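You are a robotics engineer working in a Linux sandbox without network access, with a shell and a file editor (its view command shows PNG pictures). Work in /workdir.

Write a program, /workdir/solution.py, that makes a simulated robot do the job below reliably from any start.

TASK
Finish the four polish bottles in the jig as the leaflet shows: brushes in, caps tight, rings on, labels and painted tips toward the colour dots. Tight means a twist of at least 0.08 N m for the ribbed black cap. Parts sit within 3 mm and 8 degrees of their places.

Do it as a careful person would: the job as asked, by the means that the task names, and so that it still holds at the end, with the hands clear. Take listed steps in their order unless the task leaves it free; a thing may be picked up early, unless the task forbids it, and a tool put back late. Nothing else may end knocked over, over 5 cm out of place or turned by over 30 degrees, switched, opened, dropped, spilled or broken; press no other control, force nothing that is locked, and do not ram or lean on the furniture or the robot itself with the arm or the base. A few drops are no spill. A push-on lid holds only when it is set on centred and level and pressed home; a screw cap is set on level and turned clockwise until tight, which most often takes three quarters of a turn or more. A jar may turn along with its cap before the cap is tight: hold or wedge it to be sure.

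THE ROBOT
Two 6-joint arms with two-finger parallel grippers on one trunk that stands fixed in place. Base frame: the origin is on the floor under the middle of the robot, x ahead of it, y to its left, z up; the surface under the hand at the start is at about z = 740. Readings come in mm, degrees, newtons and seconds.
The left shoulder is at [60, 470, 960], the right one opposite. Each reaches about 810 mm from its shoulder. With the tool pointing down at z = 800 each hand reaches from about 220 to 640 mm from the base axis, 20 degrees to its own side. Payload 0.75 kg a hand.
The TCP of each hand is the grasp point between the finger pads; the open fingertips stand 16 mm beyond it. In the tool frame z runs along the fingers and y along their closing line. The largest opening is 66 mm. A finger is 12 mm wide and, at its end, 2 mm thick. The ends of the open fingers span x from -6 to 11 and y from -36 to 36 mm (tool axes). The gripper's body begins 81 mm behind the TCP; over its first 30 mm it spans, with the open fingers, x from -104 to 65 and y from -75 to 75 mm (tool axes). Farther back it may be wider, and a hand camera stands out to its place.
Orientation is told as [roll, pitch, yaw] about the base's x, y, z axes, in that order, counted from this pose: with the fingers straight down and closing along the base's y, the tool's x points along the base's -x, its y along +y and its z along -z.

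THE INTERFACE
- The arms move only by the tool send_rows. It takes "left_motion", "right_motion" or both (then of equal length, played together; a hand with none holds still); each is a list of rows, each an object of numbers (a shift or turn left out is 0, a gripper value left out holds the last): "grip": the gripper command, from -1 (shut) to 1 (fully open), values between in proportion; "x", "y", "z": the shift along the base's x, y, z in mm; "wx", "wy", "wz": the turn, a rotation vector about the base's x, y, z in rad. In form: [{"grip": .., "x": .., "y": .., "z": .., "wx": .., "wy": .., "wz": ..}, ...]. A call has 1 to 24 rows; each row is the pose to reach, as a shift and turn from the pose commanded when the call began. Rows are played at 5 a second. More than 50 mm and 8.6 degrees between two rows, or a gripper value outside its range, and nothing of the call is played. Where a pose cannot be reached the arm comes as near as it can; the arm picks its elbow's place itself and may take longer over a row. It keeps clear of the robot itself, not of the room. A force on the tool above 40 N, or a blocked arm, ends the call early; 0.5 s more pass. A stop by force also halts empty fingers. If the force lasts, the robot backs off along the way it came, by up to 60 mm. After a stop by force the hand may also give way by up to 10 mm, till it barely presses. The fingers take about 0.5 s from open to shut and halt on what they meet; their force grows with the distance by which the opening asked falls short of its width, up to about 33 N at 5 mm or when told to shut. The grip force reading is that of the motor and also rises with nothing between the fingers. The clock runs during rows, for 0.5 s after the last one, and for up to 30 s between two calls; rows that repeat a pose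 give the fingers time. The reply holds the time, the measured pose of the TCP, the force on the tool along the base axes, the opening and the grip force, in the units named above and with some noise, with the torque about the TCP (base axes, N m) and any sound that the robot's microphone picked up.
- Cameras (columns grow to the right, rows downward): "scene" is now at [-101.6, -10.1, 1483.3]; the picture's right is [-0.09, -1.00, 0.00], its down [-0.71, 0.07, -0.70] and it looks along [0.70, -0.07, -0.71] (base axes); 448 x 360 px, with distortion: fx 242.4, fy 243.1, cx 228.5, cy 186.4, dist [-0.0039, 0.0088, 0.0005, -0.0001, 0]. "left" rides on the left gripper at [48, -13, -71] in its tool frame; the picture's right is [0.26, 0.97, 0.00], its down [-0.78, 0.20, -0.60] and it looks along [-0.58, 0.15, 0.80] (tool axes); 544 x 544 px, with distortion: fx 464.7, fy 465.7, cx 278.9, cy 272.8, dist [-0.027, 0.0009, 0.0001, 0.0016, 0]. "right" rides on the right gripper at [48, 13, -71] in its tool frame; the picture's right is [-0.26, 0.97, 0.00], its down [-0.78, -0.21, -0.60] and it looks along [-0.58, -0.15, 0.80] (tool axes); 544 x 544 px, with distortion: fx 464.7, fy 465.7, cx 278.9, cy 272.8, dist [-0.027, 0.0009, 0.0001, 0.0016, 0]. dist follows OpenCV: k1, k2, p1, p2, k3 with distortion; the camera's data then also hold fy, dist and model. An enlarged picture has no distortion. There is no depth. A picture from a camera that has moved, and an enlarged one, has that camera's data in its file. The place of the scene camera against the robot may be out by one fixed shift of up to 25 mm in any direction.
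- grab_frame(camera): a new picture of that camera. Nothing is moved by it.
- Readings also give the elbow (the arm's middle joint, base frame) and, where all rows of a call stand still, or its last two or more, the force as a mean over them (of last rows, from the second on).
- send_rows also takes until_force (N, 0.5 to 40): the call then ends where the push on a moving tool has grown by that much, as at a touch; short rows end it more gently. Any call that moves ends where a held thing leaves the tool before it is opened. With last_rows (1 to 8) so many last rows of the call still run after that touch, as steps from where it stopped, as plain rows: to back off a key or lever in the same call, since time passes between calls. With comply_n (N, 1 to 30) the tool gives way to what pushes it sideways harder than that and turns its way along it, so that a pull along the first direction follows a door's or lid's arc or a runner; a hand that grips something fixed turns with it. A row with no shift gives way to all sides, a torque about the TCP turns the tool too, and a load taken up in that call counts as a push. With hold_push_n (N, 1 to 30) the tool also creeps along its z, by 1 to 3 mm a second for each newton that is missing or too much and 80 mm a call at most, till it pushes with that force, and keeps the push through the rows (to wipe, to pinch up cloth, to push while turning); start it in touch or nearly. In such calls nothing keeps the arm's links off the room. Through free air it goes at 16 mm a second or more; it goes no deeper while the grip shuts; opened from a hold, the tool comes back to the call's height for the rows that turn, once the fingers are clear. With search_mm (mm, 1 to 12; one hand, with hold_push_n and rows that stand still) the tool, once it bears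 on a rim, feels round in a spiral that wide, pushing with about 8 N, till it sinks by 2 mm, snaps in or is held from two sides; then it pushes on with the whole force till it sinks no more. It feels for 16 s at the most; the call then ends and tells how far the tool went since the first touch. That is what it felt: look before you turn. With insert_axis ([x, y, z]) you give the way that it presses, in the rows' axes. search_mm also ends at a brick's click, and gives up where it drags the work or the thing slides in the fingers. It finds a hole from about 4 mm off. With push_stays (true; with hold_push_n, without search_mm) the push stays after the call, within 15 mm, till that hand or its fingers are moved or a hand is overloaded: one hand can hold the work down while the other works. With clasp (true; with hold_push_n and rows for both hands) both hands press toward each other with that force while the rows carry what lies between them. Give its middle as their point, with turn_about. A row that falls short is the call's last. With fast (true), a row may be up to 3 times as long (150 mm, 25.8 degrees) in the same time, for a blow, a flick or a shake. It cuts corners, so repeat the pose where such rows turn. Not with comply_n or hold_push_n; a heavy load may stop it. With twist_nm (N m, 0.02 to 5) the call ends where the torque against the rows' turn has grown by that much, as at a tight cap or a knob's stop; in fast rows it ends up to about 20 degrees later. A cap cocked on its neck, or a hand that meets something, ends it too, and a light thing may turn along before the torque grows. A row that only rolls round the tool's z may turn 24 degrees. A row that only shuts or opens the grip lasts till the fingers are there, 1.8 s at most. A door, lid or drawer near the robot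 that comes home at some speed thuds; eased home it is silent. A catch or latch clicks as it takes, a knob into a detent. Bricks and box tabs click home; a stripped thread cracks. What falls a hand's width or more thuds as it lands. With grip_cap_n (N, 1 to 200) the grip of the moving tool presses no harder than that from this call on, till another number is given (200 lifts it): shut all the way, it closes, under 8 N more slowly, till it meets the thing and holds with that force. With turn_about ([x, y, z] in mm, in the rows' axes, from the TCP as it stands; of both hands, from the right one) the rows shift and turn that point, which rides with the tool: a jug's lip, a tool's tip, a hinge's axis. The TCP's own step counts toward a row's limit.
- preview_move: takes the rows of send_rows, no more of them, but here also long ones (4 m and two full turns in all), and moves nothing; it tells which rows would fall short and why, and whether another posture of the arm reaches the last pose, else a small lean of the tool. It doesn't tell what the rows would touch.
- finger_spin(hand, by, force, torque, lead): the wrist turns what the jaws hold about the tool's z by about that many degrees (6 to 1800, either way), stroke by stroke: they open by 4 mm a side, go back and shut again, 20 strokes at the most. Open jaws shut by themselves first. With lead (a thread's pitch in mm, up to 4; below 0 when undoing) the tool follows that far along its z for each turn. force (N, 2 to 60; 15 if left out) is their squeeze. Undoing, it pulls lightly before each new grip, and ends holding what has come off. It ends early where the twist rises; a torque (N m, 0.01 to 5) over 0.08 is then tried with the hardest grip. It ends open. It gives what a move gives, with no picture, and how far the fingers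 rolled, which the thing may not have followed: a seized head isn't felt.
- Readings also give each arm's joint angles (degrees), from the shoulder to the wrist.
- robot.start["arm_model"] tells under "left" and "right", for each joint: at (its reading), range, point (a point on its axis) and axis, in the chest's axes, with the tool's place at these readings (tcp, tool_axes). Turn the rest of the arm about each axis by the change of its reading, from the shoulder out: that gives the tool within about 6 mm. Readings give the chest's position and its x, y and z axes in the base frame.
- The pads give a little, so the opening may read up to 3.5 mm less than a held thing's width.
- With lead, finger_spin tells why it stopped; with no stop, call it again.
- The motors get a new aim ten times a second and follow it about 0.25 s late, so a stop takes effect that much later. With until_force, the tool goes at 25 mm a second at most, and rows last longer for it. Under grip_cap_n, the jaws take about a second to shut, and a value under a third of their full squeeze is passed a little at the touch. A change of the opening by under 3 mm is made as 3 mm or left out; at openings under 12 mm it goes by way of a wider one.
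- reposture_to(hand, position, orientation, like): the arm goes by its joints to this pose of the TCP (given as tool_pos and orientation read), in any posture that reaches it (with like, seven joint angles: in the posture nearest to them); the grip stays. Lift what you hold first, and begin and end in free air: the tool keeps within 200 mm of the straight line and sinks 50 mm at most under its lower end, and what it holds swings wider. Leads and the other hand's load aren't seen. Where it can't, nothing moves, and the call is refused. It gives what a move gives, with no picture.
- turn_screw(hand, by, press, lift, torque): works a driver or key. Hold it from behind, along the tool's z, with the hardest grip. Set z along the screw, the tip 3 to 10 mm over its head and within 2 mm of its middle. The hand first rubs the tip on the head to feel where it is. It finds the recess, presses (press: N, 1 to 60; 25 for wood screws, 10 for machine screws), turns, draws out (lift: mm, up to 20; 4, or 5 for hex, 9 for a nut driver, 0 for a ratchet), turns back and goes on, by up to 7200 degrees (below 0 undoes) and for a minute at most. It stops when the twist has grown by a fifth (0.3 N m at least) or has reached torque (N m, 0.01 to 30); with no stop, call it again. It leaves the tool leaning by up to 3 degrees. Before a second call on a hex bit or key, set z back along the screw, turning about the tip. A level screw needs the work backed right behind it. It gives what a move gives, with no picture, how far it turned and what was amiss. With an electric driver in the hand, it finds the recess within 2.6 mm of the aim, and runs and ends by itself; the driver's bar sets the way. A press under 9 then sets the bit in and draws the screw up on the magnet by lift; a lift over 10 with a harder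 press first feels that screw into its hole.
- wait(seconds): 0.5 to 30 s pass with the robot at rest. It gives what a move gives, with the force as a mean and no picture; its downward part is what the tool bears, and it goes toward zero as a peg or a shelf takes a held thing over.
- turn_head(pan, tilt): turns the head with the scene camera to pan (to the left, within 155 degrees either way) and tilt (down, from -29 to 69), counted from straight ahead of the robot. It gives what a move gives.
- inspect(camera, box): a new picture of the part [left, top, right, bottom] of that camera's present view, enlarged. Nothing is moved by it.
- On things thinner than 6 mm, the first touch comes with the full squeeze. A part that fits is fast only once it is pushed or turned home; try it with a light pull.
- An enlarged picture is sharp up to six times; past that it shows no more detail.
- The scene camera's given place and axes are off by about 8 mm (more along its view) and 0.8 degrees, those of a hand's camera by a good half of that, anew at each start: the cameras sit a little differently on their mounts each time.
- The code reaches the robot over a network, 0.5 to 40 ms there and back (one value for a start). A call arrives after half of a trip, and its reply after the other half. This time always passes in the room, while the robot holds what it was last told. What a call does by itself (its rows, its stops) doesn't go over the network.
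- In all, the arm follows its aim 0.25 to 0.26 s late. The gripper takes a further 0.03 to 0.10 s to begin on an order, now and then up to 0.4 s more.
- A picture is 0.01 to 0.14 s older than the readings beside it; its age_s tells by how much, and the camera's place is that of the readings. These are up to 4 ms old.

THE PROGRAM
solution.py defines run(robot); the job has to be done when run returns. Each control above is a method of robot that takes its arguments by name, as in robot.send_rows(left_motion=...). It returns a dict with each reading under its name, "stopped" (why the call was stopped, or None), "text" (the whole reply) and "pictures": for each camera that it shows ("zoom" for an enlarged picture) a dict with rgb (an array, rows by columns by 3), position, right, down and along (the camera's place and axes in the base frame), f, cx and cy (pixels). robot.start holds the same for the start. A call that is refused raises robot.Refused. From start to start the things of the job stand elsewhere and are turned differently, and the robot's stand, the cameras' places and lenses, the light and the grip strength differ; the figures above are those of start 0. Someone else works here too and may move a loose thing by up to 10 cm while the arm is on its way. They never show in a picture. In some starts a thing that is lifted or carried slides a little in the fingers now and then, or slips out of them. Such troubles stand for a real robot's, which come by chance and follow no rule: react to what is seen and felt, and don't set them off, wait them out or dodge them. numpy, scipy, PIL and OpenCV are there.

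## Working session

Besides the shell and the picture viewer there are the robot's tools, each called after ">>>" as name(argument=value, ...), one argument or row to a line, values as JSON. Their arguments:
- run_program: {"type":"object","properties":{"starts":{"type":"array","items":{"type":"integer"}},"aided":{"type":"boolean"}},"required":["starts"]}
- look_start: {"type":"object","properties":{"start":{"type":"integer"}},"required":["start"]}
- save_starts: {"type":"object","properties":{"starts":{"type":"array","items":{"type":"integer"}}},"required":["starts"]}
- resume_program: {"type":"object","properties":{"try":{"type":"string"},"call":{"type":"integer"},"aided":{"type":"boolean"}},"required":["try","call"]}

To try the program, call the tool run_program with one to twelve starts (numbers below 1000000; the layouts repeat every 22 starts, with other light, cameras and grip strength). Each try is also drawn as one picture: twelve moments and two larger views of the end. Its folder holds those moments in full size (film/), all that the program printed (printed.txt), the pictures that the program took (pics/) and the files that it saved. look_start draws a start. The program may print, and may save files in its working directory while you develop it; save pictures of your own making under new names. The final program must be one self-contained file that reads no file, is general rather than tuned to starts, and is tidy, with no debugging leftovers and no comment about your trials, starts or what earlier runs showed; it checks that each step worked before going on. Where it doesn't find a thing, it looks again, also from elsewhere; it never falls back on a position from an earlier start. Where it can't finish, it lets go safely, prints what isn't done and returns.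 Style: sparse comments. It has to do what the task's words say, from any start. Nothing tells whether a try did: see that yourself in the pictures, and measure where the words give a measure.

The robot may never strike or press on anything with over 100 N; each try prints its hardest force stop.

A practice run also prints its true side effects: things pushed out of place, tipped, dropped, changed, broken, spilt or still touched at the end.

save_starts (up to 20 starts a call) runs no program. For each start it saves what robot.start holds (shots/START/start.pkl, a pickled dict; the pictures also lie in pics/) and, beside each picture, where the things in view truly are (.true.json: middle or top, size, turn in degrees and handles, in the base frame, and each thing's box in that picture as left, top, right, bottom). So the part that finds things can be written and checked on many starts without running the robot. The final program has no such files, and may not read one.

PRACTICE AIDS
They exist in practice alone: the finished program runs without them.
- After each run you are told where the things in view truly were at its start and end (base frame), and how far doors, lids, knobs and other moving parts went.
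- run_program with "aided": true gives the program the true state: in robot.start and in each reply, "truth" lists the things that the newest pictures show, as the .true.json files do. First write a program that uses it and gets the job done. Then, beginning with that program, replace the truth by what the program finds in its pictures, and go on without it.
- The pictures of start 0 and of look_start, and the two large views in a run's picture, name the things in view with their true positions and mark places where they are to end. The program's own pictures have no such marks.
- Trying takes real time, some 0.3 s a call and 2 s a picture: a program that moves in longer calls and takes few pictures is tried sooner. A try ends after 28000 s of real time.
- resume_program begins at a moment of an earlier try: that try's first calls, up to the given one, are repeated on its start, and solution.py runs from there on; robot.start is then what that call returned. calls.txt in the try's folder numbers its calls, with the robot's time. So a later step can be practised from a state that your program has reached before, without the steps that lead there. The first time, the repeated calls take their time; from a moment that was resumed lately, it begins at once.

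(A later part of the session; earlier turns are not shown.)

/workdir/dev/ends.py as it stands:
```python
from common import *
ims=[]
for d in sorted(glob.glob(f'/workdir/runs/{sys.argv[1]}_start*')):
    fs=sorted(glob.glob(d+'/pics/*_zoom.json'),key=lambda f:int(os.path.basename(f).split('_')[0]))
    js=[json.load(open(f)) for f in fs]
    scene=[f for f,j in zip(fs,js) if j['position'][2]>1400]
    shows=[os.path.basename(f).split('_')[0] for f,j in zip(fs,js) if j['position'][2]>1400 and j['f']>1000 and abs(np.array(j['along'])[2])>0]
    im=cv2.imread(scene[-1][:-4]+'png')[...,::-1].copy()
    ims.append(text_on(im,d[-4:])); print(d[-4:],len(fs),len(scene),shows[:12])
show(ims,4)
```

>>> run_program(
  starts=[2592,2614,2636,2596,2599,2602,2603,2605,2608,2611,2612,2616],
)

```text
start 2592: the program ran to its end; ended at 2808 s after 1805 calls; force stops 0; side effects: none; picture: runs/081_start2592/film.png
truly, at the start (base frame, mm): capping jig middle [593.0, 189.0, 752.0], turned 2.0 degrees; square pink bottle middle [630.0, 441.0, 768.0], turned 135.0 degrees; bottle brush middle [527.0, -159.0, 778.0], turned -90.0 degrees; pink swatch ring middle [551.0, 429.0, 750.0], turned 93.0 degrees; square teal bottle middle [607.0, 335.0, 772.0], turned -121.0 degrees; bottle brush middle [593.0, -159.0, 778.0], turned -90.0 degrees; teal swatch ring middle [659.0, 356.0, 753.0], turned 3.0 degrees; square purple bottle middle [734.0, 281.0, 772.0], turned -21.0 degrees; bottle brush middle [659.0, -159.0, 778.0], turned -90.0 degrees; purple swatch ring middle [530.0, 382.0, 753.0], turned -87.0 degrees; square orange bottle middle [625.0, 277.0, 772.0], turned 97.0 degrees; bottle brush middle [725.0, -159.0, 778.0], turned -90.0 degrees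; orange swatch ring middle [530.0, 329.0, 753.0], turned -65.0 degrees; ribbed black cap middle [518.0, -121.0, 757.0], turned 118.0 degrees; ribbed black cap middle [564.0, -251.0, 758.0], turned 156.0 degrees; ribbed black cap middle [465.0, -244.0, 750.0], turned -159.0 degrees
truly, at the end (base frame, mm): capping jig middle [576.0, 180.0, 752.0], turned 5.0 degrees; square pink bottle middle [468.0, 173.0, 773.0], turned 5.0 degrees; pink swatch ring middle [470.0, 162.0, 790.0], turned 7.0 degrees; square teal bottle middle [540.0, 180.0, 773.0], turned 5.0 degrees; teal swatch ring middle [540.0, 170.0, 790.0], turned 8.0 degrees; square purple bottle middle [613.0, 185.0, 773.0], turned 5.0 degrees; purple swatch ring middle [614.0, 175.0, 790.0], turned 5.0 degrees; square orange bottle middle [683.0, 191.0, 773.0], turned 5.0 degrees; orange swatch ring middle [683.0, 181.0, 790.0], turned 1.0 degrees; ribbed black cap middle [468.0, 173.0, 803.0], turned 27.0 degrees; ribbed black cap middle [613.0, 185.0, 803.0], turned -102.0 degrees; ribbed black cap middle [540.0, 180.0, 803.0], turned -12.0 degrees; ribbed black cap middle [683.0, 191.0, 803.0], turned -128.0 degrees; black powder jar middle [496.0, -440.0, 761.0], turned -90.0 degrees; purple powder jar middle [496.0, -505.0, 761.0], turned -90.0 degrees; yellow powder jar middle [561.0, -440.0, 761.0], turned -90.0 degrees
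All four bottles are finished.

start 2614: the program ran to its end; ended at 2714 s after 1711 calls; force stops 0; side effects: none; picture: runs/081_start2614/film.png
truly, at the start (base frame, mm): capping jig middle [593.0, 189.0, 752.0], turned 2.0 degrees; square pink bottle middle [630.0, 441.0, 768.0], turned 135.0 degrees; bottle brush middle [527.0, -159.0, 778.0], turned -90.0 degrees; pink swatch ring middle [551.0, 429.0, 750.0], turned 93.0 degrees; square teal bottle middle [608.0, 334.0, 772.0], turned -121.0 degrees; bottle brush middle [593.0, -159.0, 778.0], turned -90.0 degrees; teal swatch ring middle [659.0, 356.0, 753.0], turned 3.0 degrees; square purple bottle middle [734.0, 281.0, 772.0], turned -21.0 degrees; bottle brush middle [659.0, -159.0, 778.0], turned -90.0 degrees; purple swatch ring middle [530.0, 382.0, 753.0], turned -87.0 degrees; square orange bottle middle [625.0, 277.0, 772.0], turned 97.0 degrees; bottle brush middle [725.0, -159.0, 778.0], turned -90.0 degrees; orange swatch ring middle [530.0, 329.0, 753.0], turned -65.0 degrees; ribbed black cap middle [518.0, -121.0, 757.0], turned 118.0 degrees; ribbed black cap middle [564.0, -251.0, 758.0], turned 156.0 degrees; ribbed black cap middle [465.0, -244.0, 750.0], turned -159.0 degrees
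truly, at the end (base frame, mm): capping jig middle [589.0, 205.0, 752.0], turned 10.0 degrees; square pink bottle middle [481.0, 189.0, 773.0], turned 10.0 degrees; pink swatch ring middle [482.0, 178.0, 790.0], turned 8.0 degrees; square teal bottle middle [552.0, 201.0, 773.0], turned 10.0 degrees; teal swatch ring middle [553.0, 190.0, 790.0], turned 8.0 degrees; square purple bottle middle [623.0, 213.0, 773.0], turned 10.0 degrees; purple swatch ring middle [624.0, 202.0, 790.0], turned 6.0 degrees; square orange bottle middle [694.0, 226.0, 773.0], turned 10.0 degrees; orange swatch ring middle [695.0, 215.0, 790.0], turned 8.0 degrees; ribbed black cap middle [481.0, 189.0, 803.0], turned 55.0 degrees; ribbed black cap middle [623.0, 213.0, 803.0], turned -89.0 degrees; ribbed black cap middle [552.0, 201.0, 803.0], turned 8.0 degrees; ribbed black cap middle [694.0, 226.0, 803.0], turned -170.0 degrees; black powder jar middle [496.0, -440.0, 761.0], turned -90.0 degrees; purple powder jar middle [496.0, -505.0, 761.0], turned -90.0 degrees; yellow powder jar middle [561.0, -440.0, 761.0], turned -90.0 degrees
All four bottles are finished.

start 2636: the program ran to its end; ended at 2689 s after 1744 calls; force stops 0; side effects: none; picture: runs/081_start2636/film.png
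truly, at the start (base frame, mm): capping jig middle [593.0, 189.0, 752.0], turned 2.0 degrees; square pink bottle middle [630.0, 441.0, 768.0], turned 135.0 degrees; bottle brush middle [527.0, -159.0, 778.0], turned -90.0 degrees; pink swatch ring middle [551.0, 429.0, 750.0], turned 93.0 degrees; square teal bottle middle [608.0, 334.0, 772.0], turned -121.0 degrees; bottle brush middle [593.0, -159.0, 778.0], turned -90.0 degrees; teal swatch ring middle [659.0, 356.0, 753.0], turned 3.0 degrees; square purple bottle middle [734.0, 281.0, 772.0], turned -21.0 degrees; bottle brush middle [659.0, -159.0, 778.0], turned -90.0 degrees; purple swatch ring middle [530.0, 382.0, 753.0], turned -87.0 degrees; square orange bottle middle [625.0, 277.0, 772.0], turned 97.0 degrees; bottle brush middle [725.0, -159.0, 778.0], turned -90.0 degrees; orange swatch ring middle [530.0, 329.0, 753.0], turned -65.0 degrees; ribbed black cap middle [518.0, -121.0, 757.0], turned 118.0 degrees; ribbed black cap middle [564.0, -251.0, 758.0], turned 156.0 degrees; ribbed black cap middle [465.0, -244.0, 750.0], turned -159.0 degrees
truly, at the end (base frame, mm): capping jig middle [589.0, 203.0, 752.0], turned 3.0 degrees; square pink bottle middle [481.0, 200.0, 773.0], turned 3.0 degrees; pink swatch ring middle [481.0, 188.0, 790.0], turned 4.0 degrees; square teal bottle middle [553.0, 204.0, 773.0], turned 3.0 degrees; teal swatch ring middle [552.0, 193.0, 790.0], turned 3.0 degrees; square purple bottle middle [624.0, 208.0, 773.0], turned 3.0 degrees; purple swatch ring middle [624.0, 198.0, 790.0], turned 3.0 degrees; square orange bottle middle [696.0, 212.0, 773.0], turned 3.0 degrees; orange swatch ring middle [696.0, 201.0, 790.0], turned 3.0 degrees; ribbed black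 cap middle [481.0, 200.0, 803.0], turned 3.0 degrees; ribbed black cap middle [624.0, 208.0, 803.0], turned -117.0 degrees; ribbed black cap middle [553.0, 204.0, 803.0], turned -27.0 degrees; ribbed black cap middle [696.0, 212.0, 803.0], turned 64.0 degrees; black powder jar middle [496.0, -440.0, 761.0], turned -90.0 degrees; purple powder jar middle [496.0, -505.0, 761.0], turned -90.0 degrees; yellow powder jar middle [561.0, -440.0, 761.0], turned -90.0 degrees
All four bottles are finished.

start 2596: the program ran to its end; ended at 2378 s after 1556 calls; force stops 0; side effects: none; picture: runs/081_start2596/film.png
truly, at the start (base frame, mm): capping jig middle [527.0, 71.0, 752.0], turned -37.0 degrees; square pink bottle middle [625.0, 238.0, 772.0], turned 152.0 degrees; pink swatch ring middle [542.0, 348.0, 753.0], turned -90.0 degrees; square teal bottle middle [477.0, 272.0, 772.0], turned -90.0 degrees; teal swatch ring middle [713.0, 373.0, 753.0], turned -60.0 degrees; square purple bottle middle [702.0, 277.0, 772.0], turned 101.0 degrees; bottle brush middle [609.0, -209.0, 778.0], turned -90.0 degrees; purple swatch ring middle [476.0, 348.0, 753.0], turned -90.0 degrees; square orange bottle middle [623.0, 296.0, 772.0], turned 150.0 degrees; bottle brush middle [675.0, -209.0, 778.0], turned -90.0 degrees; orange swatch ring middle [538.0, 293.0, 753.0], turned -14.0 degrees; ribbed black cap middle [396.0, -312.0, 750.0], turned -11.0 degrees; ribbed black cap middle [530.0, -243.0, 758.0], turned 138.0 degrees; ribbed black cap middle [432.0, -276.0, 755.0], turned 119.0 degrees; ribbed black cap middle [446.0, -242.0, 758.0], turned -25.0 degrees; bottle board middle [576.0, 310.0, 744.0], turned -90.0 degrees
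truly, at the end (base frame, mm): capping jig middle [518.0, 57.0, 752.0], turned -38.0 degrees; square pink bottle middle [435.0, 127.0, 773.0], turned -38.0 degrees; pink swatch ring middle [429.0, 118.0, 790.0], turned -36.0 degrees; square teal bottle middle [492.0, 82.0, 773.0], turned -38.0 degrees; teal swatch ring middle [484.0, 74.0, 790.0], turned -40.0 degrees; square purple bottle middle [548.0, 38.0, 773.0], turned -38.0 degrees; purple swatch ring middle [541.0, 30.0, 790.0], turned -39.0 degrees; square orange bottle middle [604.0, -8.0, 773.0], turned -38.0 degrees; orange swatch ring middle [597.0, -15.0, 790.0], turned -42.0 degrees; ribbed black cap middle [435.0, 127.0, 803.0], turned -159.0 degrees; ribbed black cap middle [492.0, 82.0, 803.0], turned -162.0 degrees; ribbed black cap middle [604.0, -8.0, 803.0], turned -90.0 degrees; ribbed black cap middle [548.0, 38.0, 803.0], turned -135.0 degrees; black powder jar middle [446.0, -490.0, 761.0], turned -90.0 degrees; purple powder jar middle [446.0, -555.0, 761.0], turned -90.0 degrees; yellow powder jar middle [511.0, -490.0, 761.0], turned -90.0 degrees
All four bottles are finished.

start 2599: the program ran to its end; ended at 2562 s after 1675 calls; force stops 0; side effects: none; picture: runs/081_start2599/film.png
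truly, at the start (base frame, mm): capping jig middle [566.0, 30.0, 752.0], turned -90.0 degrees; square pink bottle middle [526.0, 223.0, 769.0], turned -46.0 degrees; pink swatch ring middle [551.0, 301.0, 753.0], turned -105.0 degrees; square teal bottle middle [476.0, 293.0, 772.0], turned 149.0 degrees; teal swatch ring middle [674.0, 348.0, 753.0], turned -90.0 degrees; square purple bottle middle [630.0, 297.0, 772.0], turned -136.0 degrees; bottle brush middle [609.0, -209.0, 778.0], turned -90.0 degrees; purple swatch ring middle [477.0, 364.0, 753.0], turned -95.0 degrees; square orange bottle middle [648.0, 203.0, 754.0], turned -142.0 degrees; bottle brush middle [675.0, -209.0, 778.0], turned -90.0 degrees; orange swatch ring middle [575.0, 400.0, 747.0], turned -176.0 degrees; ribbed black cap middle [544.0, -291.0, 758.0], turned -129.0 degrees; ribbed black cap middle [398.0, -200.0, 750.0], turned -2.0 degrees; ribbed black cap middle [483.0, -264.0, 758.0], turned 65.0 degrees; brush board middle [576.0, -245.0, 765.0], turned -90.0 degrees; bottle board middle [576.0, 310.0, 744.0], turned -90.0 degrees
truly, at the end (base frame, mm): capping jig middle [571.0, 12.0, 752.0], turned -96.0 degrees; square pink bottle middle [585.0, 119.0, 773.0], turned -96.0 degrees; pink swatch ring middle [575.0, 119.0, 790.0], turned -96.0 degrees; square teal bottle middle [577.0, 47.0, 773.0], turned -96.0 degrees; teal swatch ring middle [566.0, 47.0, 790.0], turned -95.0 degrees; square purple bottle middle [570.0, -24.0, 773.0], turned -96.0 degrees; purple swatch ring middle [558.0, -22.0, 790.0], turned -100.0 degrees; square orange bottle middle [562.0, -95.0, 773.0], turned -96.0 degrees; orange swatch ring middle [551.0, -93.0, 790.0], turned -99.0 degrees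; ribbed black cap middle [562.0, -95.0, 803.0], turned 69.0 degrees; ribbed black cap middle [585.0, 119.0, 803.0], turned 152.0 degrees; ribbed black cap middle [577.0, 47.0, 803.0], turned -81.0 degrees; ribbed black cap middle [570.0, -24.0, 803.0], turned 141.0 degrees; black powder jar middle [446.0, -490.0, 761.0], turned -90.0 degrees; purple powder jar middle [446.0, -555.0, 761.0], turned -90.0 degrees; yellow powder jar middle [511.0, -490.0, 761.0], turned -90.0 degrees
All four bottles are finished.

start 2602: the program ran to its end; ended at 2711 s after 1805 calls; force stops 0; side effects: none; picture: runs/081_start2602/film.png
truly, at the start (base frame, mm): capping jig middle [566.0, -39.0, 752.0], turned -6.0 degrees; square pink bottle middle [645.0, 267.0, 772.0], turned 3.0 degrees; bottle brush middle [477.0, -209.0, 778.0], turned -90.0 degrees; pink swatch ring middle [542.0, 348.0, 753.0], turned -90.0 degrees; square teal bottle middle [466.0, 195.0, 754.0], turned -99.0 degrees; bottle brush middle [543.0, -209.0, 778.0], turned -90.0 degrees; teal swatch ring middle [635.0, 395.0, 749.0], turned 108.0 degrees; square purple bottle middle [705.0, 300.0, 772.0], turned 171.0 degrees; bottle brush middle [609.0, -209.0, 778.0], turned -90.0 degrees; purple swatch ring middle [476.0, 348.0, 753.0], turned -90.0 degrees; square orange bottle middle [707.0, 354.0, 772.0], turned 112.0 degrees; bottle brush middle [675.0, -209.0, 778.0], turned -90.0 degrees; orange swatch ring middle [554.0, 290.0, 753.0], turned 142.0 degrees; ribbed black cap middle [532.0, -367.0, 750.0], turned 108.0 degrees; ribbed black cap middle [531.0, -170.0, 757.0], turned 84.0 degrees; ribbed black cap middle [448.0, -244.0, 758.0], turned -89.0 degrees
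truly, at the end (base frame, mm): capping jig middle [563.0, -35.0, 752.0], turned -2.0 degrees; square pink bottle middle [454.0, -28.0, 773.0], turned -2.0 degrees; pink swatch ring middle [455.0, -38.0, 790.0], turned 0.0 degrees; square teal bottle middle [526.0, -30.0, 773.0], turned -2.0 degrees; teal swatch ring middle [526.0, -40.0, 790.0], turned -4.0 degrees; square purple bottle middle [598.0, -33.0, 773.0], turned -2.0 degrees; purple swatch ring middle [597.0, -43.0, 790.0], turned -2.0 degrees; square orange bottle middle [670.0, -35.0, 773.0], turned -2.0 degrees; orange swatch ring middle [669.0, -45.0, 790.0], turned -5.0 degrees; ribbed black cap middle [598.0, -33.0, 803.0], turned -92.0 degrees; ribbed black cap middle [454.0, -28.0, 803.0], turned -27.0 degrees; ribbed black cap middle [526.0, -30.0, 803.0], turned -4.0 degrees; ribbed black cap middle [670.0, -35.0, 803.0], turned -142.0 degrees; black powder jar middle [446.0, -490.0, 761.0], turned -90.0 degrees; purple powder jar middle [446.0, -555.0, 761.0], turned -90.0 degrees; yellow powder jar middle [511.0, -490.0, 761.0], turned -90.0 degrees
All four bottles are finished.

start 2603: the program ran to its end; ended at 2856 s after 1814 calls; force stops 0; side effects: none; picture: runs/081_start2603/film.png
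truly, at the start (base frame, mm): capping jig middle [548.0, -37.0, 752.0], turned 168.0 degrees; square pink bottle middle [620.0, 267.0, 772.0], turned -88.0 degrees; bottle brush middle [477.0, -209.0, 778.0], turned -90.0 degrees; pink swatch ring middle [628.0, 226.0, 751.0], turned 89.0 degrees; square teal bottle middle [488.0, 263.0, 772.0], turned -88.0 degrees; bottle brush middle [543.0, -209.0, 778.0], turned -90.0 degrees; teal swatch ring middle [704.0, 275.0, 753.0], turned 8.0 degrees; square purple bottle middle [562.0, 312.0, 772.0], turned 131.0 degrees; bottle brush middle [609.0, -209.0, 778.0], turned -90.0 degrees; purple swatch ring middle [494.0, 390.0, 747.0], turned -137.0 degrees; square orange bottle middle [554.0, 265.0, 772.0], turned -88.0 degrees; bottle brush middle [675.0, -209.0, 778.0], turned -90.0 degrees; orange swatch ring middle [580.0, 392.0, 748.0], turned 134.0 degrees; ribbed black cap middle [505.0, -294.0, 758.0], turned 21.0 degrees; ribbed black cap middle [563.0, -359.0, 750.0], turned 92.0 degrees; ribbed black cap middle [444.0, -286.0, 758.0], turned 4.0 degrees
truly, at the end (base frame, mm): capping jig middle [546.0, -36.0, 752.0], turned 157.0 degrees; square pink bottle middle [644.0, -80.0, 773.0], turned 157.0 degrees; pink swatch ring middle [646.0, -70.0, 790.0], turned 162.0 degrees; square teal bottle middle [578.0, -52.0, 773.0], turned 157.0 degrees; teal swatch ring middle [582.0, -41.0, 790.0], turned 156.0 degrees; square purple bottle middle [512.0, -24.0, 773.0], turned 157.0 degrees; purple swatch ring middle [517.0, -13.0, 790.0], turned 158.0 degrees; square orange bottle middle [446.0, 4.0, 773.0], turned 157.0 degrees; orange swatch ring middle [451.0, 15.0, 790.0], turned 159.0 degrees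; ribbed black cap middle [578.0, -52.0, 803.0], turned -9.0 degrees; ribbed black cap middle [512.0, -24.0, 803.0], turned 117.0 degrees; ribbed black cap middle [446.0, 4.0, 803.0], turned -159.0 degrees; ribbed black cap middle [644.0, -80.0, 803.0], turned 43.0 degrees; black powder jar middle [446.0, -490.0, 761.0], turned -90.0 degrees; purple powder jar middle [446.0, -555.0, 761.0], turned -90.0 degrees; yellow powder jar middle [511.0, -490.0, 761.0], turned -90.0 degrees
All four bottles are finished.

start 2605: the program ran to its end; ended at 2314 s after 1487 calls; force stops 0; side effects: none; picture: runs/081_start2605/film.png
truly, at the start (base frame, mm): capping jig middle [555.0, -5.0, 752.0], turned -131.0 degrees; square pink bottle middle [592.0, 262.0, 772.0], turned 151.0 degrees; bottle brush middle [477.0, -209.0, 778.0], turned -90.0 degrees; pink swatch ring middle [542.0, 348.0, 753.0], turned -90.0 degrees; square teal bottle middle [478.0, 315.0, 772.0], turned -142.0 degrees; bottle brush middle [543.0, -209.0, 778.0], turned -90.0 degrees; teal swatch ring middle [682.0, 377.0, 753.0], turned 150.0 degrees; square purple bottle middle [644.0, 192.0, 754.0], turned 175.0 degrees; bottle brush middle [609.0, -209.0, 778.0], turned -90.0 degrees; purple swatch ring middle [528.0, 392.0, 751.0], turned -94.0 degrees; square orange bottle middle [543.0, 272.0, 772.0], turned -90.0 degrees; bottle brush middle [675.0, -209.0, 778.0], turned -90.0 degrees; orange swatch ring middle [598.0, 331.0, 753.0], turned -172.0 degrees; ribbed black cap middle [520.0, -306.0, 758.0], turned 51.0 degrees; ribbed black cap middle [368.0, -200.0, 750.0], turned 169.0 degrees; ribbed black cap middle [609.0, -281.0, 766.0], turned -90.0 degrees
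truly, at the end (base frame, mm): capping jig middle [556.0, -13.0, 752.0], turned -129.0 degrees; square pink bottle middle [625.0, 70.0, 773.0], turned -129.0 degrees; pink swatch ring middle [616.0, 77.0, 790.0], turned -128.0 degrees; square teal bottle middle [580.0, 13.0, 773.0], turned -129.0 degrees; teal swatch ring middle [570.0, 20.0, 790.0], turned -125.0 degrees; square purple bottle middle [535.0, -42.0, 773.0], turned -129.0 degrees; purple swatch ring middle [526.0, -34.0, 790.0], turned -127.0 degrees; square orange bottle middle [490.0, -98.0, 773.0], turned -129.0 degrees; orange swatch ring middle [482.0, -91.0, 790.0], turned -129.0 degrees; ribbed black cap middle [535.0, -42.0, 803.0], turned -67.0 degrees; ribbed black cap middle [580.0, 13.0, 803.0], turned -95.0 degrees; ribbed black cap middle [490.0, -98.0, 803.0], turned 66.0 degrees; ribbed black cap middle [625.0, 70.0, 803.0], turned -2.0 degrees; black powder jar middle [446.0, -490.0, 761.0], turned -90.0 degrees; purple powder jar middle [446.0, -555.0, 761.0], turned -90.0 degrees; yellow powder jar middle [511.0, -490.0, 761.0], turned -90.0 degrees
All four bottles are finished.

start 2608: the program ran to its end; ended at 2379 s after 1567 calls; force stops 0; side effects: none; picture: runs/081_start2608/film.png
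truly, at the start (base frame, mm): capping jig middle [552.0, 1.0, 752.0], turned 83.0 degrees; square pink bottle middle [609.0, 272.0, 772.0], turned -90.0 degrees; pink swatch ring middle [542.0, 348.0, 753.0], turned -90.0 degrees; square teal bottle middle [599.0, 192.0, 754.0], turned 112.0 degrees; bottle brush middle [543.0, -209.0, 778.0], turned -90.0 degrees; teal swatch ring middle [674.0, 360.0, 753.0], turned -99.0 degrees; square purple bottle middle [619.0, 423.0, 754.0], turned -116.0 degrees; bottle brush middle [609.0, -209.0, 778.0], turned -90.0 degrees; purple swatch ring middle [476.0, 348.0, 753.0], turned -90.0 degrees; square orange bottle middle [675.0, 259.0, 772.0], turned -25.0 degrees; bottle brush middle [675.0, -209.0, 778.0], turned -90.0 degrees; orange swatch ring middle [608.0, 348.0, 753.0], turned -90.0 degrees; ribbed black cap middle [477.0, -281.0, 766.0], turned -90.0 degrees; ribbed black cap middle [432.0, -308.0, 755.0], turned -145.0 degrees; ribbed black cap middle [549.0, -334.0, 750.0], turned -94.0 degrees; ribbed black cap middle [527.0, -257.0, 758.0], turned 134.0 degrees
truly, at the end (base frame, mm): capping jig middle [535.0, 0.0, 752.0], turned 81.0 degrees; square pink bottle middle [515.0, -106.0, 773.0], turned 81.0 degrees; pink swatch ring middle [525.0, -107.0, 790.0], turned 81.0 degrees; square teal bottle middle [527.0, -35.0, 773.0], turned 81.0 degrees; teal swatch ring middle [536.0, -36.0, 790.0], turned 78.0 degrees; square purple bottle middle [538.0, 36.0, 773.0], turned 81.0 degrees; purple swatch ring middle [548.0, 35.0, 790.0], turned 84.0 degrees; square orange bottle middle [549.0, 107.0, 773.0], turned 81.0 degrees; orange swatch ring middle [559.0, 105.0, 790.0], turned 82.0 degrees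; ribbed black cap middle [527.0, -35.0, 803.0], turned -42.0 degrees; ribbed black cap middle [515.0, -106.0, 803.0], turned 51.0 degrees; ribbed black cap middle [538.0, 36.0, 803.0], turned -91.0 degrees; ribbed black cap middle [549.0, 107.0, 803.0], turned -68.0 degrees; black powder jar middle [446.0, -490.0, 761.0], turned -90.0 degrees; purple powder jar middle [446.0, -555.0, 761.0], turned -90.0 degrees; yellow powder jar middle [511.0, -490.0, 761.0], turned -90.0 degrees
All four bottles are finished.

start 2611: the program ran to its end; ended at 2497 s after 1656 calls; force stops 0; side effects: none; picture: runs/081_start2611/film.png
truly, at the start (base frame, mm): capping jig middle [532.0, 67.0, 752.0], turned 42.0 degrees; square pink bottle middle [649.0, 202.0, 754.0], turned -71.0 degrees; pink swatch ring middle [542.0, 348.0, 753.0], turned -90.0 degrees; square teal bottle middle [493.0, 257.0, 772.0], turned -142.0 degrees; teal swatch ring middle [667.0, 397.0, 748.0], turned 177.0 degrees; square purple bottle middle [703.0, 288.0, 772.0], turned -120.0 degrees; bottle brush middle [609.0, -209.0, 778.0], turned -90.0 degrees; purple swatch ring middle [477.0, 343.0, 753.0], turned 26.0 degrees; square orange bottle middle [563.0, 263.0, 772.0], turned 79.0 degrees; bottle brush middle [675.0, -209.0, 778.0], turned -90.0 degrees; orange swatch ring middle [625.0, 326.0, 753.0], turned -17.0 degrees; ribbed black cap middle [434.0, -180.0, 756.0], turned 141.0 degrees; ribbed black cap middle [550.0, -302.0, 758.0], turned 94.0 degrees; ribbed black cap middle [501.0, -279.0, 758.0], turned 46.0 degrees; bottle board middle [576.0, 310.0, 744.0], turned -90.0 degrees; brush board middle [576.0, -245.0, 765.0], turned -90.0 degrees
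truly, at the end (base frame, mm): capping jig middle [525.0, 61.0, 752.0], turned 44.0 degrees; square pink bottle middle [445.0, -12.0, 773.0], turned 44.0 degrees; pink swatch ring middle [451.0, -20.0, 790.0], turned 42.0 degrees; square teal bottle middle [497.0, 38.0, 773.0], turned 44.0 degrees; teal swatch ring middle [503.0, 30.0, 790.0], turned 43.0 degrees; square purple bottle middle [548.0, 88.0, 773.0], turned 44.0 degrees; purple swatch ring middle [555.0, 80.0, 790.0], turned 46.0 degrees; square orange bottle middle [600.0, 138.0, 773.0], turned 44.0 degrees; orange swatch ring middle [607.0, 130.0, 790.0], turned 44.0 degrees; ribbed black cap middle [445.0, -12.0, 803.0], turned 89.0 degrees; ribbed black cap middle [600.0, 138.0, 803.0], turned -91.0 degrees; ribbed black cap middle [497.0, 38.0, 803.0], turned -57.0 degrees; ribbed black cap middle [548.0, 88.0, 803.0], turned -13.0 degrees; black powder jar middle [446.0, -490.0, 761.0], turned -90.0 degrees; purple powder jar middle [446.0, -555.0, 761.0], turned -90.0 degrees; yellow powder jar middle [511.0, -490.0, 761.0], turned -90.0 degrees
All four bottles are finished.

start 2612: the program ran to its end; ended at 2511 s after 1661 calls; force stops 0; side effects: none; picture: runs/081_start2612/film.png
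truly, at the start (base frame, mm): capping jig middle [547.0, -53.0, 752.0], turned -168.0 degrees; square pink bottle middle [606.0, 262.0, 772.0], turned -65.0 degrees; pink swatch ring middle [542.0, 348.0, 753.0], turned -90.0 degrees; square teal bottle middle [496.0, 250.0, 772.0], turned -130.0 degrees; teal swatch ring middle [723.0, 341.0, 748.0], turned 55.0 degrees; square purple bottle middle [675.0, 272.0, 772.0], turned -90.0 degrees; bottle brush middle [609.0, -209.0, 778.0], turned -90.0 degrees; purple swatch ring middle [476.0, 348.0, 753.0], turned -90.0 degrees; square orange bottle middle [543.0, 272.0, 772.0], turned -90.0 degrees; bottle brush middle [675.0, -209.0, 778.0], turned -90.0 degrees; orange swatch ring middle [628.0, 363.0, 753.0], turned -39.0 degrees; ribbed black cap middle [418.0, -286.0, 750.0], turned 171.0 degrees; ribbed black cap middle [523.0, -376.0, 750.0], turned 90.0 degrees; ribbed black cap middle [469.0, -368.0, 750.0], turned 73.0 degrees; bottle board middle [576.0, 310.0, 744.0], turned -90.0 degrees; brush board middle [576.0, -245.0, 765.0], turned -90.0 degrees
truly, at the end (base frame, mm): capping jig middle [543.0, -59.0, 752.0], turned -171.0 degrees; square pink bottle middle [650.0, -45.0, 773.0], turned -171.0 degrees; pink swatch ring middle [648.0, -35.0, 790.0], turned -171.0 degrees; square teal bottle middle [579.0, -57.0, 773.0], turned -171.0 degrees; teal swatch ring middle [577.0, -47.0, 790.0], turned -173.0 degrees; square purple bottle middle [508.0, -68.0, 773.0], turned -171.0 degrees; purple swatch ring middle [506.0, -58.0, 790.0], turned -171.0 degrees; square orange bottle middle [437.0, -79.0, 773.0], turned -171.0 degrees; orange swatch ring middle [435.0, -69.0, 790.0], turned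 -170.0 degrees; ribbed black cap middle [650.0, -45.0, 803.0], turned -33.0 degrees; ribbed black cap middle [508.0, -68.0, 803.0], turned -126.0 degrees; ribbed black cap middle [579.0, -57.0, 803.0], turned 125.0 degrees; ribbed black cap middle [437.0, -79.0, 803.0], turned -20.0 degrees; black powder jar middle [446.0, -490.0, 761.0], turned -90.0 degrees; purple powder jar middle [446.0, -555.0, 761.0], turned -90.0 degrees; yellow powder jar middle [511.0, -490.0, 761.0], turned -90.0 degrees
All four bottles are finished.

start 2616: the program ran to its end; ended at 2356 s after 1523 calls; force stops 0; side effects: none; picture: runs/081_start2616/film.png
truly, at the start (base frame, mm): capping jig middle [544.0, 99.0, 752.0], turned -39.0 degrees; square pink bottle middle [669.0, 300.0, 772.0], turned -143.0 degrees; bottle brush middle [477.0, -209.0, 778.0], turned -90.0 degrees; pink swatch ring middle [539.0, 378.0, 753.0], turned -101.0 degrees; square teal bottle middle [477.0, 272.0, 772.0], turned -90.0 degrees; teal swatch ring middle [656.0, 372.0, 753.0], turned 4.0 degrees; square purple bottle middle [731.0, 253.0, 765.0], turned 91.0 degrees; bottle brush middle [609.0, -209.0, 778.0], turned -90.0 degrees; purple swatch ring middle [478.0, 327.0, 753.0], turned 175.0 degrees; square orange bottle middle [543.0, 272.0, 772.0], turned -90.0 degrees; bottle brush middle [675.0, -209.0, 778.0], turned -90.0 degrees; orange swatch ring middle [608.0, 375.0, 753.0], turned -6.0 degrees; ribbed black cap middle [453.0, -243.0, 758.0], turned 22.0 degrees; ribbed black cap middle [561.0, -365.0, 750.0], turned 142.0 degrees; ribbed black cap middle [483.0, -179.0, 758.0], turned -67.0 degrees; ribbed black cap middle [526.0, -262.0, 758.0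], turned 148.0 degrees
truly, at the end (base frame, mm): capping jig middle [533.0, 95.0, 752.0], turned -42.0 degrees; square pink bottle middle [454.0, 170.0, 773.0], turned -42.0 degrees; pink swatch ring middle [447.0, 160.0, 790.0], turned -39.0 degrees; square teal bottle middle [508.0, 122.0, 773.0], turned -42.0 degrees; teal swatch ring middle [500.0, 113.0, 790.0], turned -43.0 degrees; square purple bottle middle [561.0, 73.0, 773.0], turned -42.0 degrees; purple swatch ring middle [553.0, 66.0, 790.0], turned -44.0 degrees; square orange bottle middle [615.0, 25.0, 773.0], turned -42.0 degrees; orange swatch ring middle [606.0, 18.0, 790.0], turned -46.0 degrees; ribbed black cap middle [454.0, 170.0, 803.0], turned -69.0 degrees; ribbed black cap middle [508.0, 122.0, 803.0], turned -34.0 degrees; ribbed black cap middle [615.0, 25.0, 803.0], turned -5.0 degrees; ribbed black cap middle [561.0, 73.0, 803.0], turned -12.0 degrees; black powder jar middle [446.0, -490.0, 761.0], turned -90.0 degrees; purple powder jar middle [446.0, -555.0, 761.0], turned -90.0 degrees; yellow powder jar middle [511.0, -490.0, 761.0], turned -90.0 degrees
All four bottles are finished.
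```

```bash
cd /workdir && cmp solution.py dev/final_candidate9.py && echo same && timeout 60 python3 dev/ends.py 081; ls -la m1.png
```

```text
same
2592 208 48 ['005', '041', '043', '044', '045', '046', '048', '052', '053', '513', '1394', '1396']
2596 195 48 ['005', '044', '046', '047', '048', '049', '985', '986', '988', '989', '990', '1303']
2599 188 39 ['005', '037', '039', '040', '041', '412', '1014', '1015', '1016', '1017', '1429', '1430']
2602 195 34 ['005', '039', '041', '042', '043', '044', '1472', '1473', '1474', '1674', '1735', '1827']
2603 224 54 ['005', '037', '039', '040', '041', '042', '1448', '1449', '1450', '1705', '1723', '1733']
2605 169 32 ['005', '039', '041', '042', '043', '044', '1296', '1297', '1298', '1469', '1506']
2608 165 28 ['005', '038', '040', '041', '043', '1400', '1401', '1402']
2611 183 38 ['005', '039', '041', '042', '043', '044', '1509', '1510', '1511']
2612 190 41 ['005', '038', '040', '041', '042', '043', '066', '1342', '1343', '1344', '1718']
2614 217 54 ['005', '041', '043', '044', '045', '046', '048', '052', '053', '516', '529', '540']
2616 186 43 ['005', '041', '043', '044', '045', '046', '1020', '1021', '1022', '1024', '1025', '1026']
2636 210 47 ['005', '042', '044', '045', '046', '047', '049', '053', '054', '521', '1408', '1409']
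-rw-r--r-- 1 agent agent 2666775 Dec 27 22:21 m1.png
```

View /workdir/m1.png

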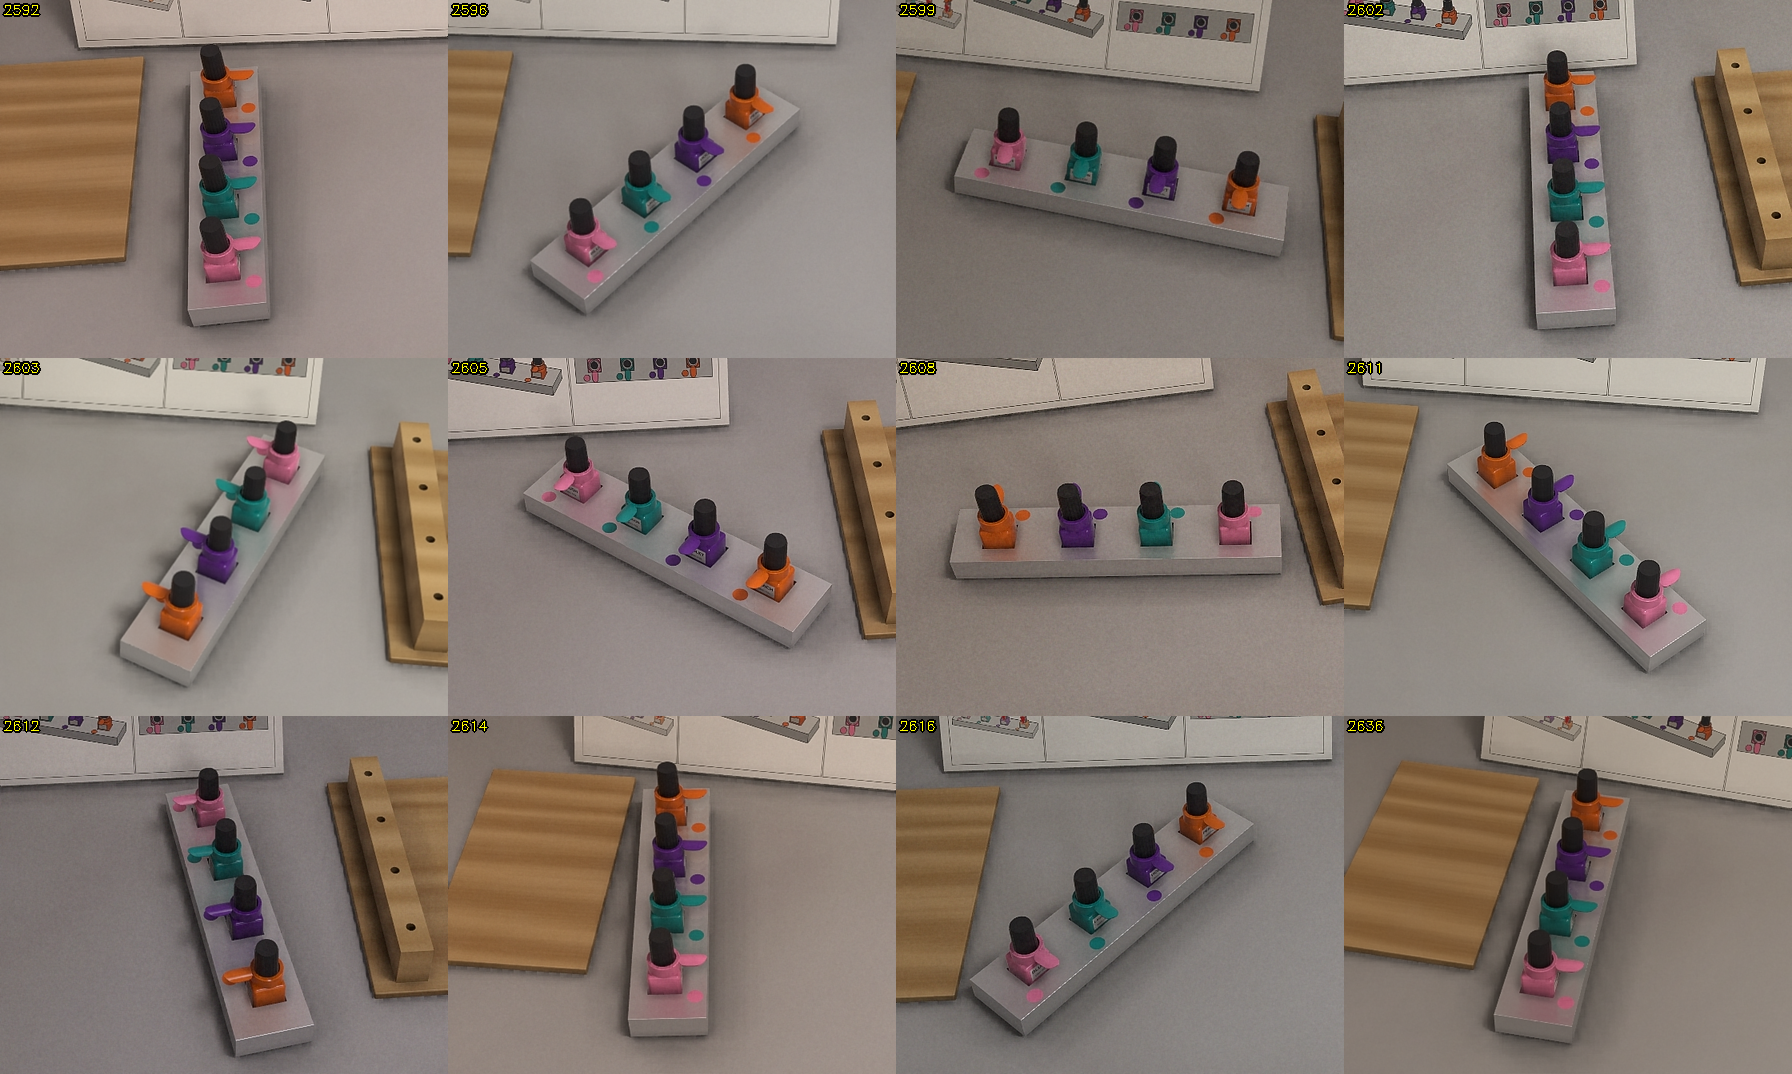

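```bash
cd /workdir && ls -d */ | head -20; D=$(ls -d */*081* 2>/dev/null | head -20); echo "$D"; sed -n 1,25p dev/ends.py
```

```text
dev/
pics/
runs/
shots/
src/
src_c3/
src_c4/
src_c5/
src_c6/
src_c7/
src_c8/
src_slow/
start0/
runs/081_start2592
runs/081_start2596
runs/081_start2599
runs/081_start2602
runs/081_start2603
runs/081_start2605
runs/081_start2608
runs/081_start2611
runs/081_start2612
runs/081_start2614
runs/081_start2616
runs/081_start2636
from common import *
ims=[]
for d in sorted(glob.glob(f'/workdir/runs/{sys.argv[1]}_start*')):
    fs=sorted(glob.glob(d+'/pics/*_zoom.json'),key=lambda f:int(os.path.basename(f).split('_')[0]))
    js=[json.load(open(f)) for f in fs]
    scene=[f for f,j in zip(fs,js) if j['position'][2]>1400]
    shows=[os.path.basename(f).split('_')[0] for f,j in zip(fs,js) if j['position'][2]>1400 and j['f']>1000 and abs(np.array(j['along'])[2])>0]
    im=cv2.imread(scene[-1][:-4]+'png')[...,::-1].copy()
    ims.append(text_on(im,d[-4:])); print(d[-4:],len(fs),len(scene),shows[:12])
show(ims,4)
```

```bash
cd /workdir/runs && for d in 081_start*; do echo "== $d: $(wc -l < $d/calls.txt) calls; printed: $(head -c 200 $d/printed.txt)"; grep -ihoE "thud[a-z]*|slip[a-z]*|left the tool|leaves the tool|crack[a-z]*|clatter[a-z]*|blocked" $d/calls.txt | sort | uniq -c; done; ls 081_start2592; head -c 900 081_start2592/calls.txt
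```

```text
== 081_start2592: 1805 calls; printed: All four bottles are finished.
== 081_start2596: 1556 calls; printed: All four bottles are finished.
== 081_start2599: 1675 calls; printed: All four bottles are finished.
== 081_start2602: 1805 calls; printed: All four bottles are finished.
== 081_start2603: 1814 calls; printed: All four bottles are finished.
== 081_start2605: 1487 calls; printed: All four bottles are finished.
== 081_start2608: 1567 calls; printed: All four bottles are finished.
== 081_start2611: 1656 calls; printed: All four bottles are finished.
== 081_start2612: 1661 calls; printed: All four bottles are finished.
== 081_start2614: 1711 calls; printed: All four bottles are finished.
== 081_start2616: 1523 calls; printed: All four bottles are finished.
== 081_start2636: 1744 calls; printed: All four bottles are finished.
calls.txt
film
film.png
pics
printed.txt
solution.py
1 1.8 s send_rows
2 5.7 s send_rows
3 5.8 s inspect
4 5.8 s inspect
5 10.6 s send_rows
6 12.2 s send_rows
7 12.2 s inspect
8 14.8 s send_rows
9 14.8 s inspect
10 20.3 s send_rows
11 22.2 s send_rows
12 22.2 s inspect
13 26.1 s send_rows
14 26.1 s inspect
15 31.6 s send_rows
16 34.8 s send_rows
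17 40.1 s send_rows
18 44.5 s send_rows
19 46.0 s send_rows
20 46.1 s inspect
21 48.3 s send_rows
22 48.4 s inspect
23 53.9 s send_rows
24 59.2 s send_rows
25 62.4 s send_rows
26 62.4 s inspect
27 64.0 s send_rows
28 64.1 s inspect
29 69.1 s send_rows
30 69.2 s inspect
31 69.2 s inspect
32 69.3 s inspect
33 69.4 s inspect
34 69.5 s inspect
35 69.5 s inspect
36 74.8 s inspect
37 76.0 s inspect
38 76.0 s inspect
39 76.1 s inspect
40 76.2 s inspect
41 76.3 s inspect
42 76.3 s inspect
43 80.5 s send_rows
44 80.6 s inspect
45 86.1 s send_rows
46 86.2 s inspect
47 87.8 s send_rows
48 89.4 s send_rows
49 
```

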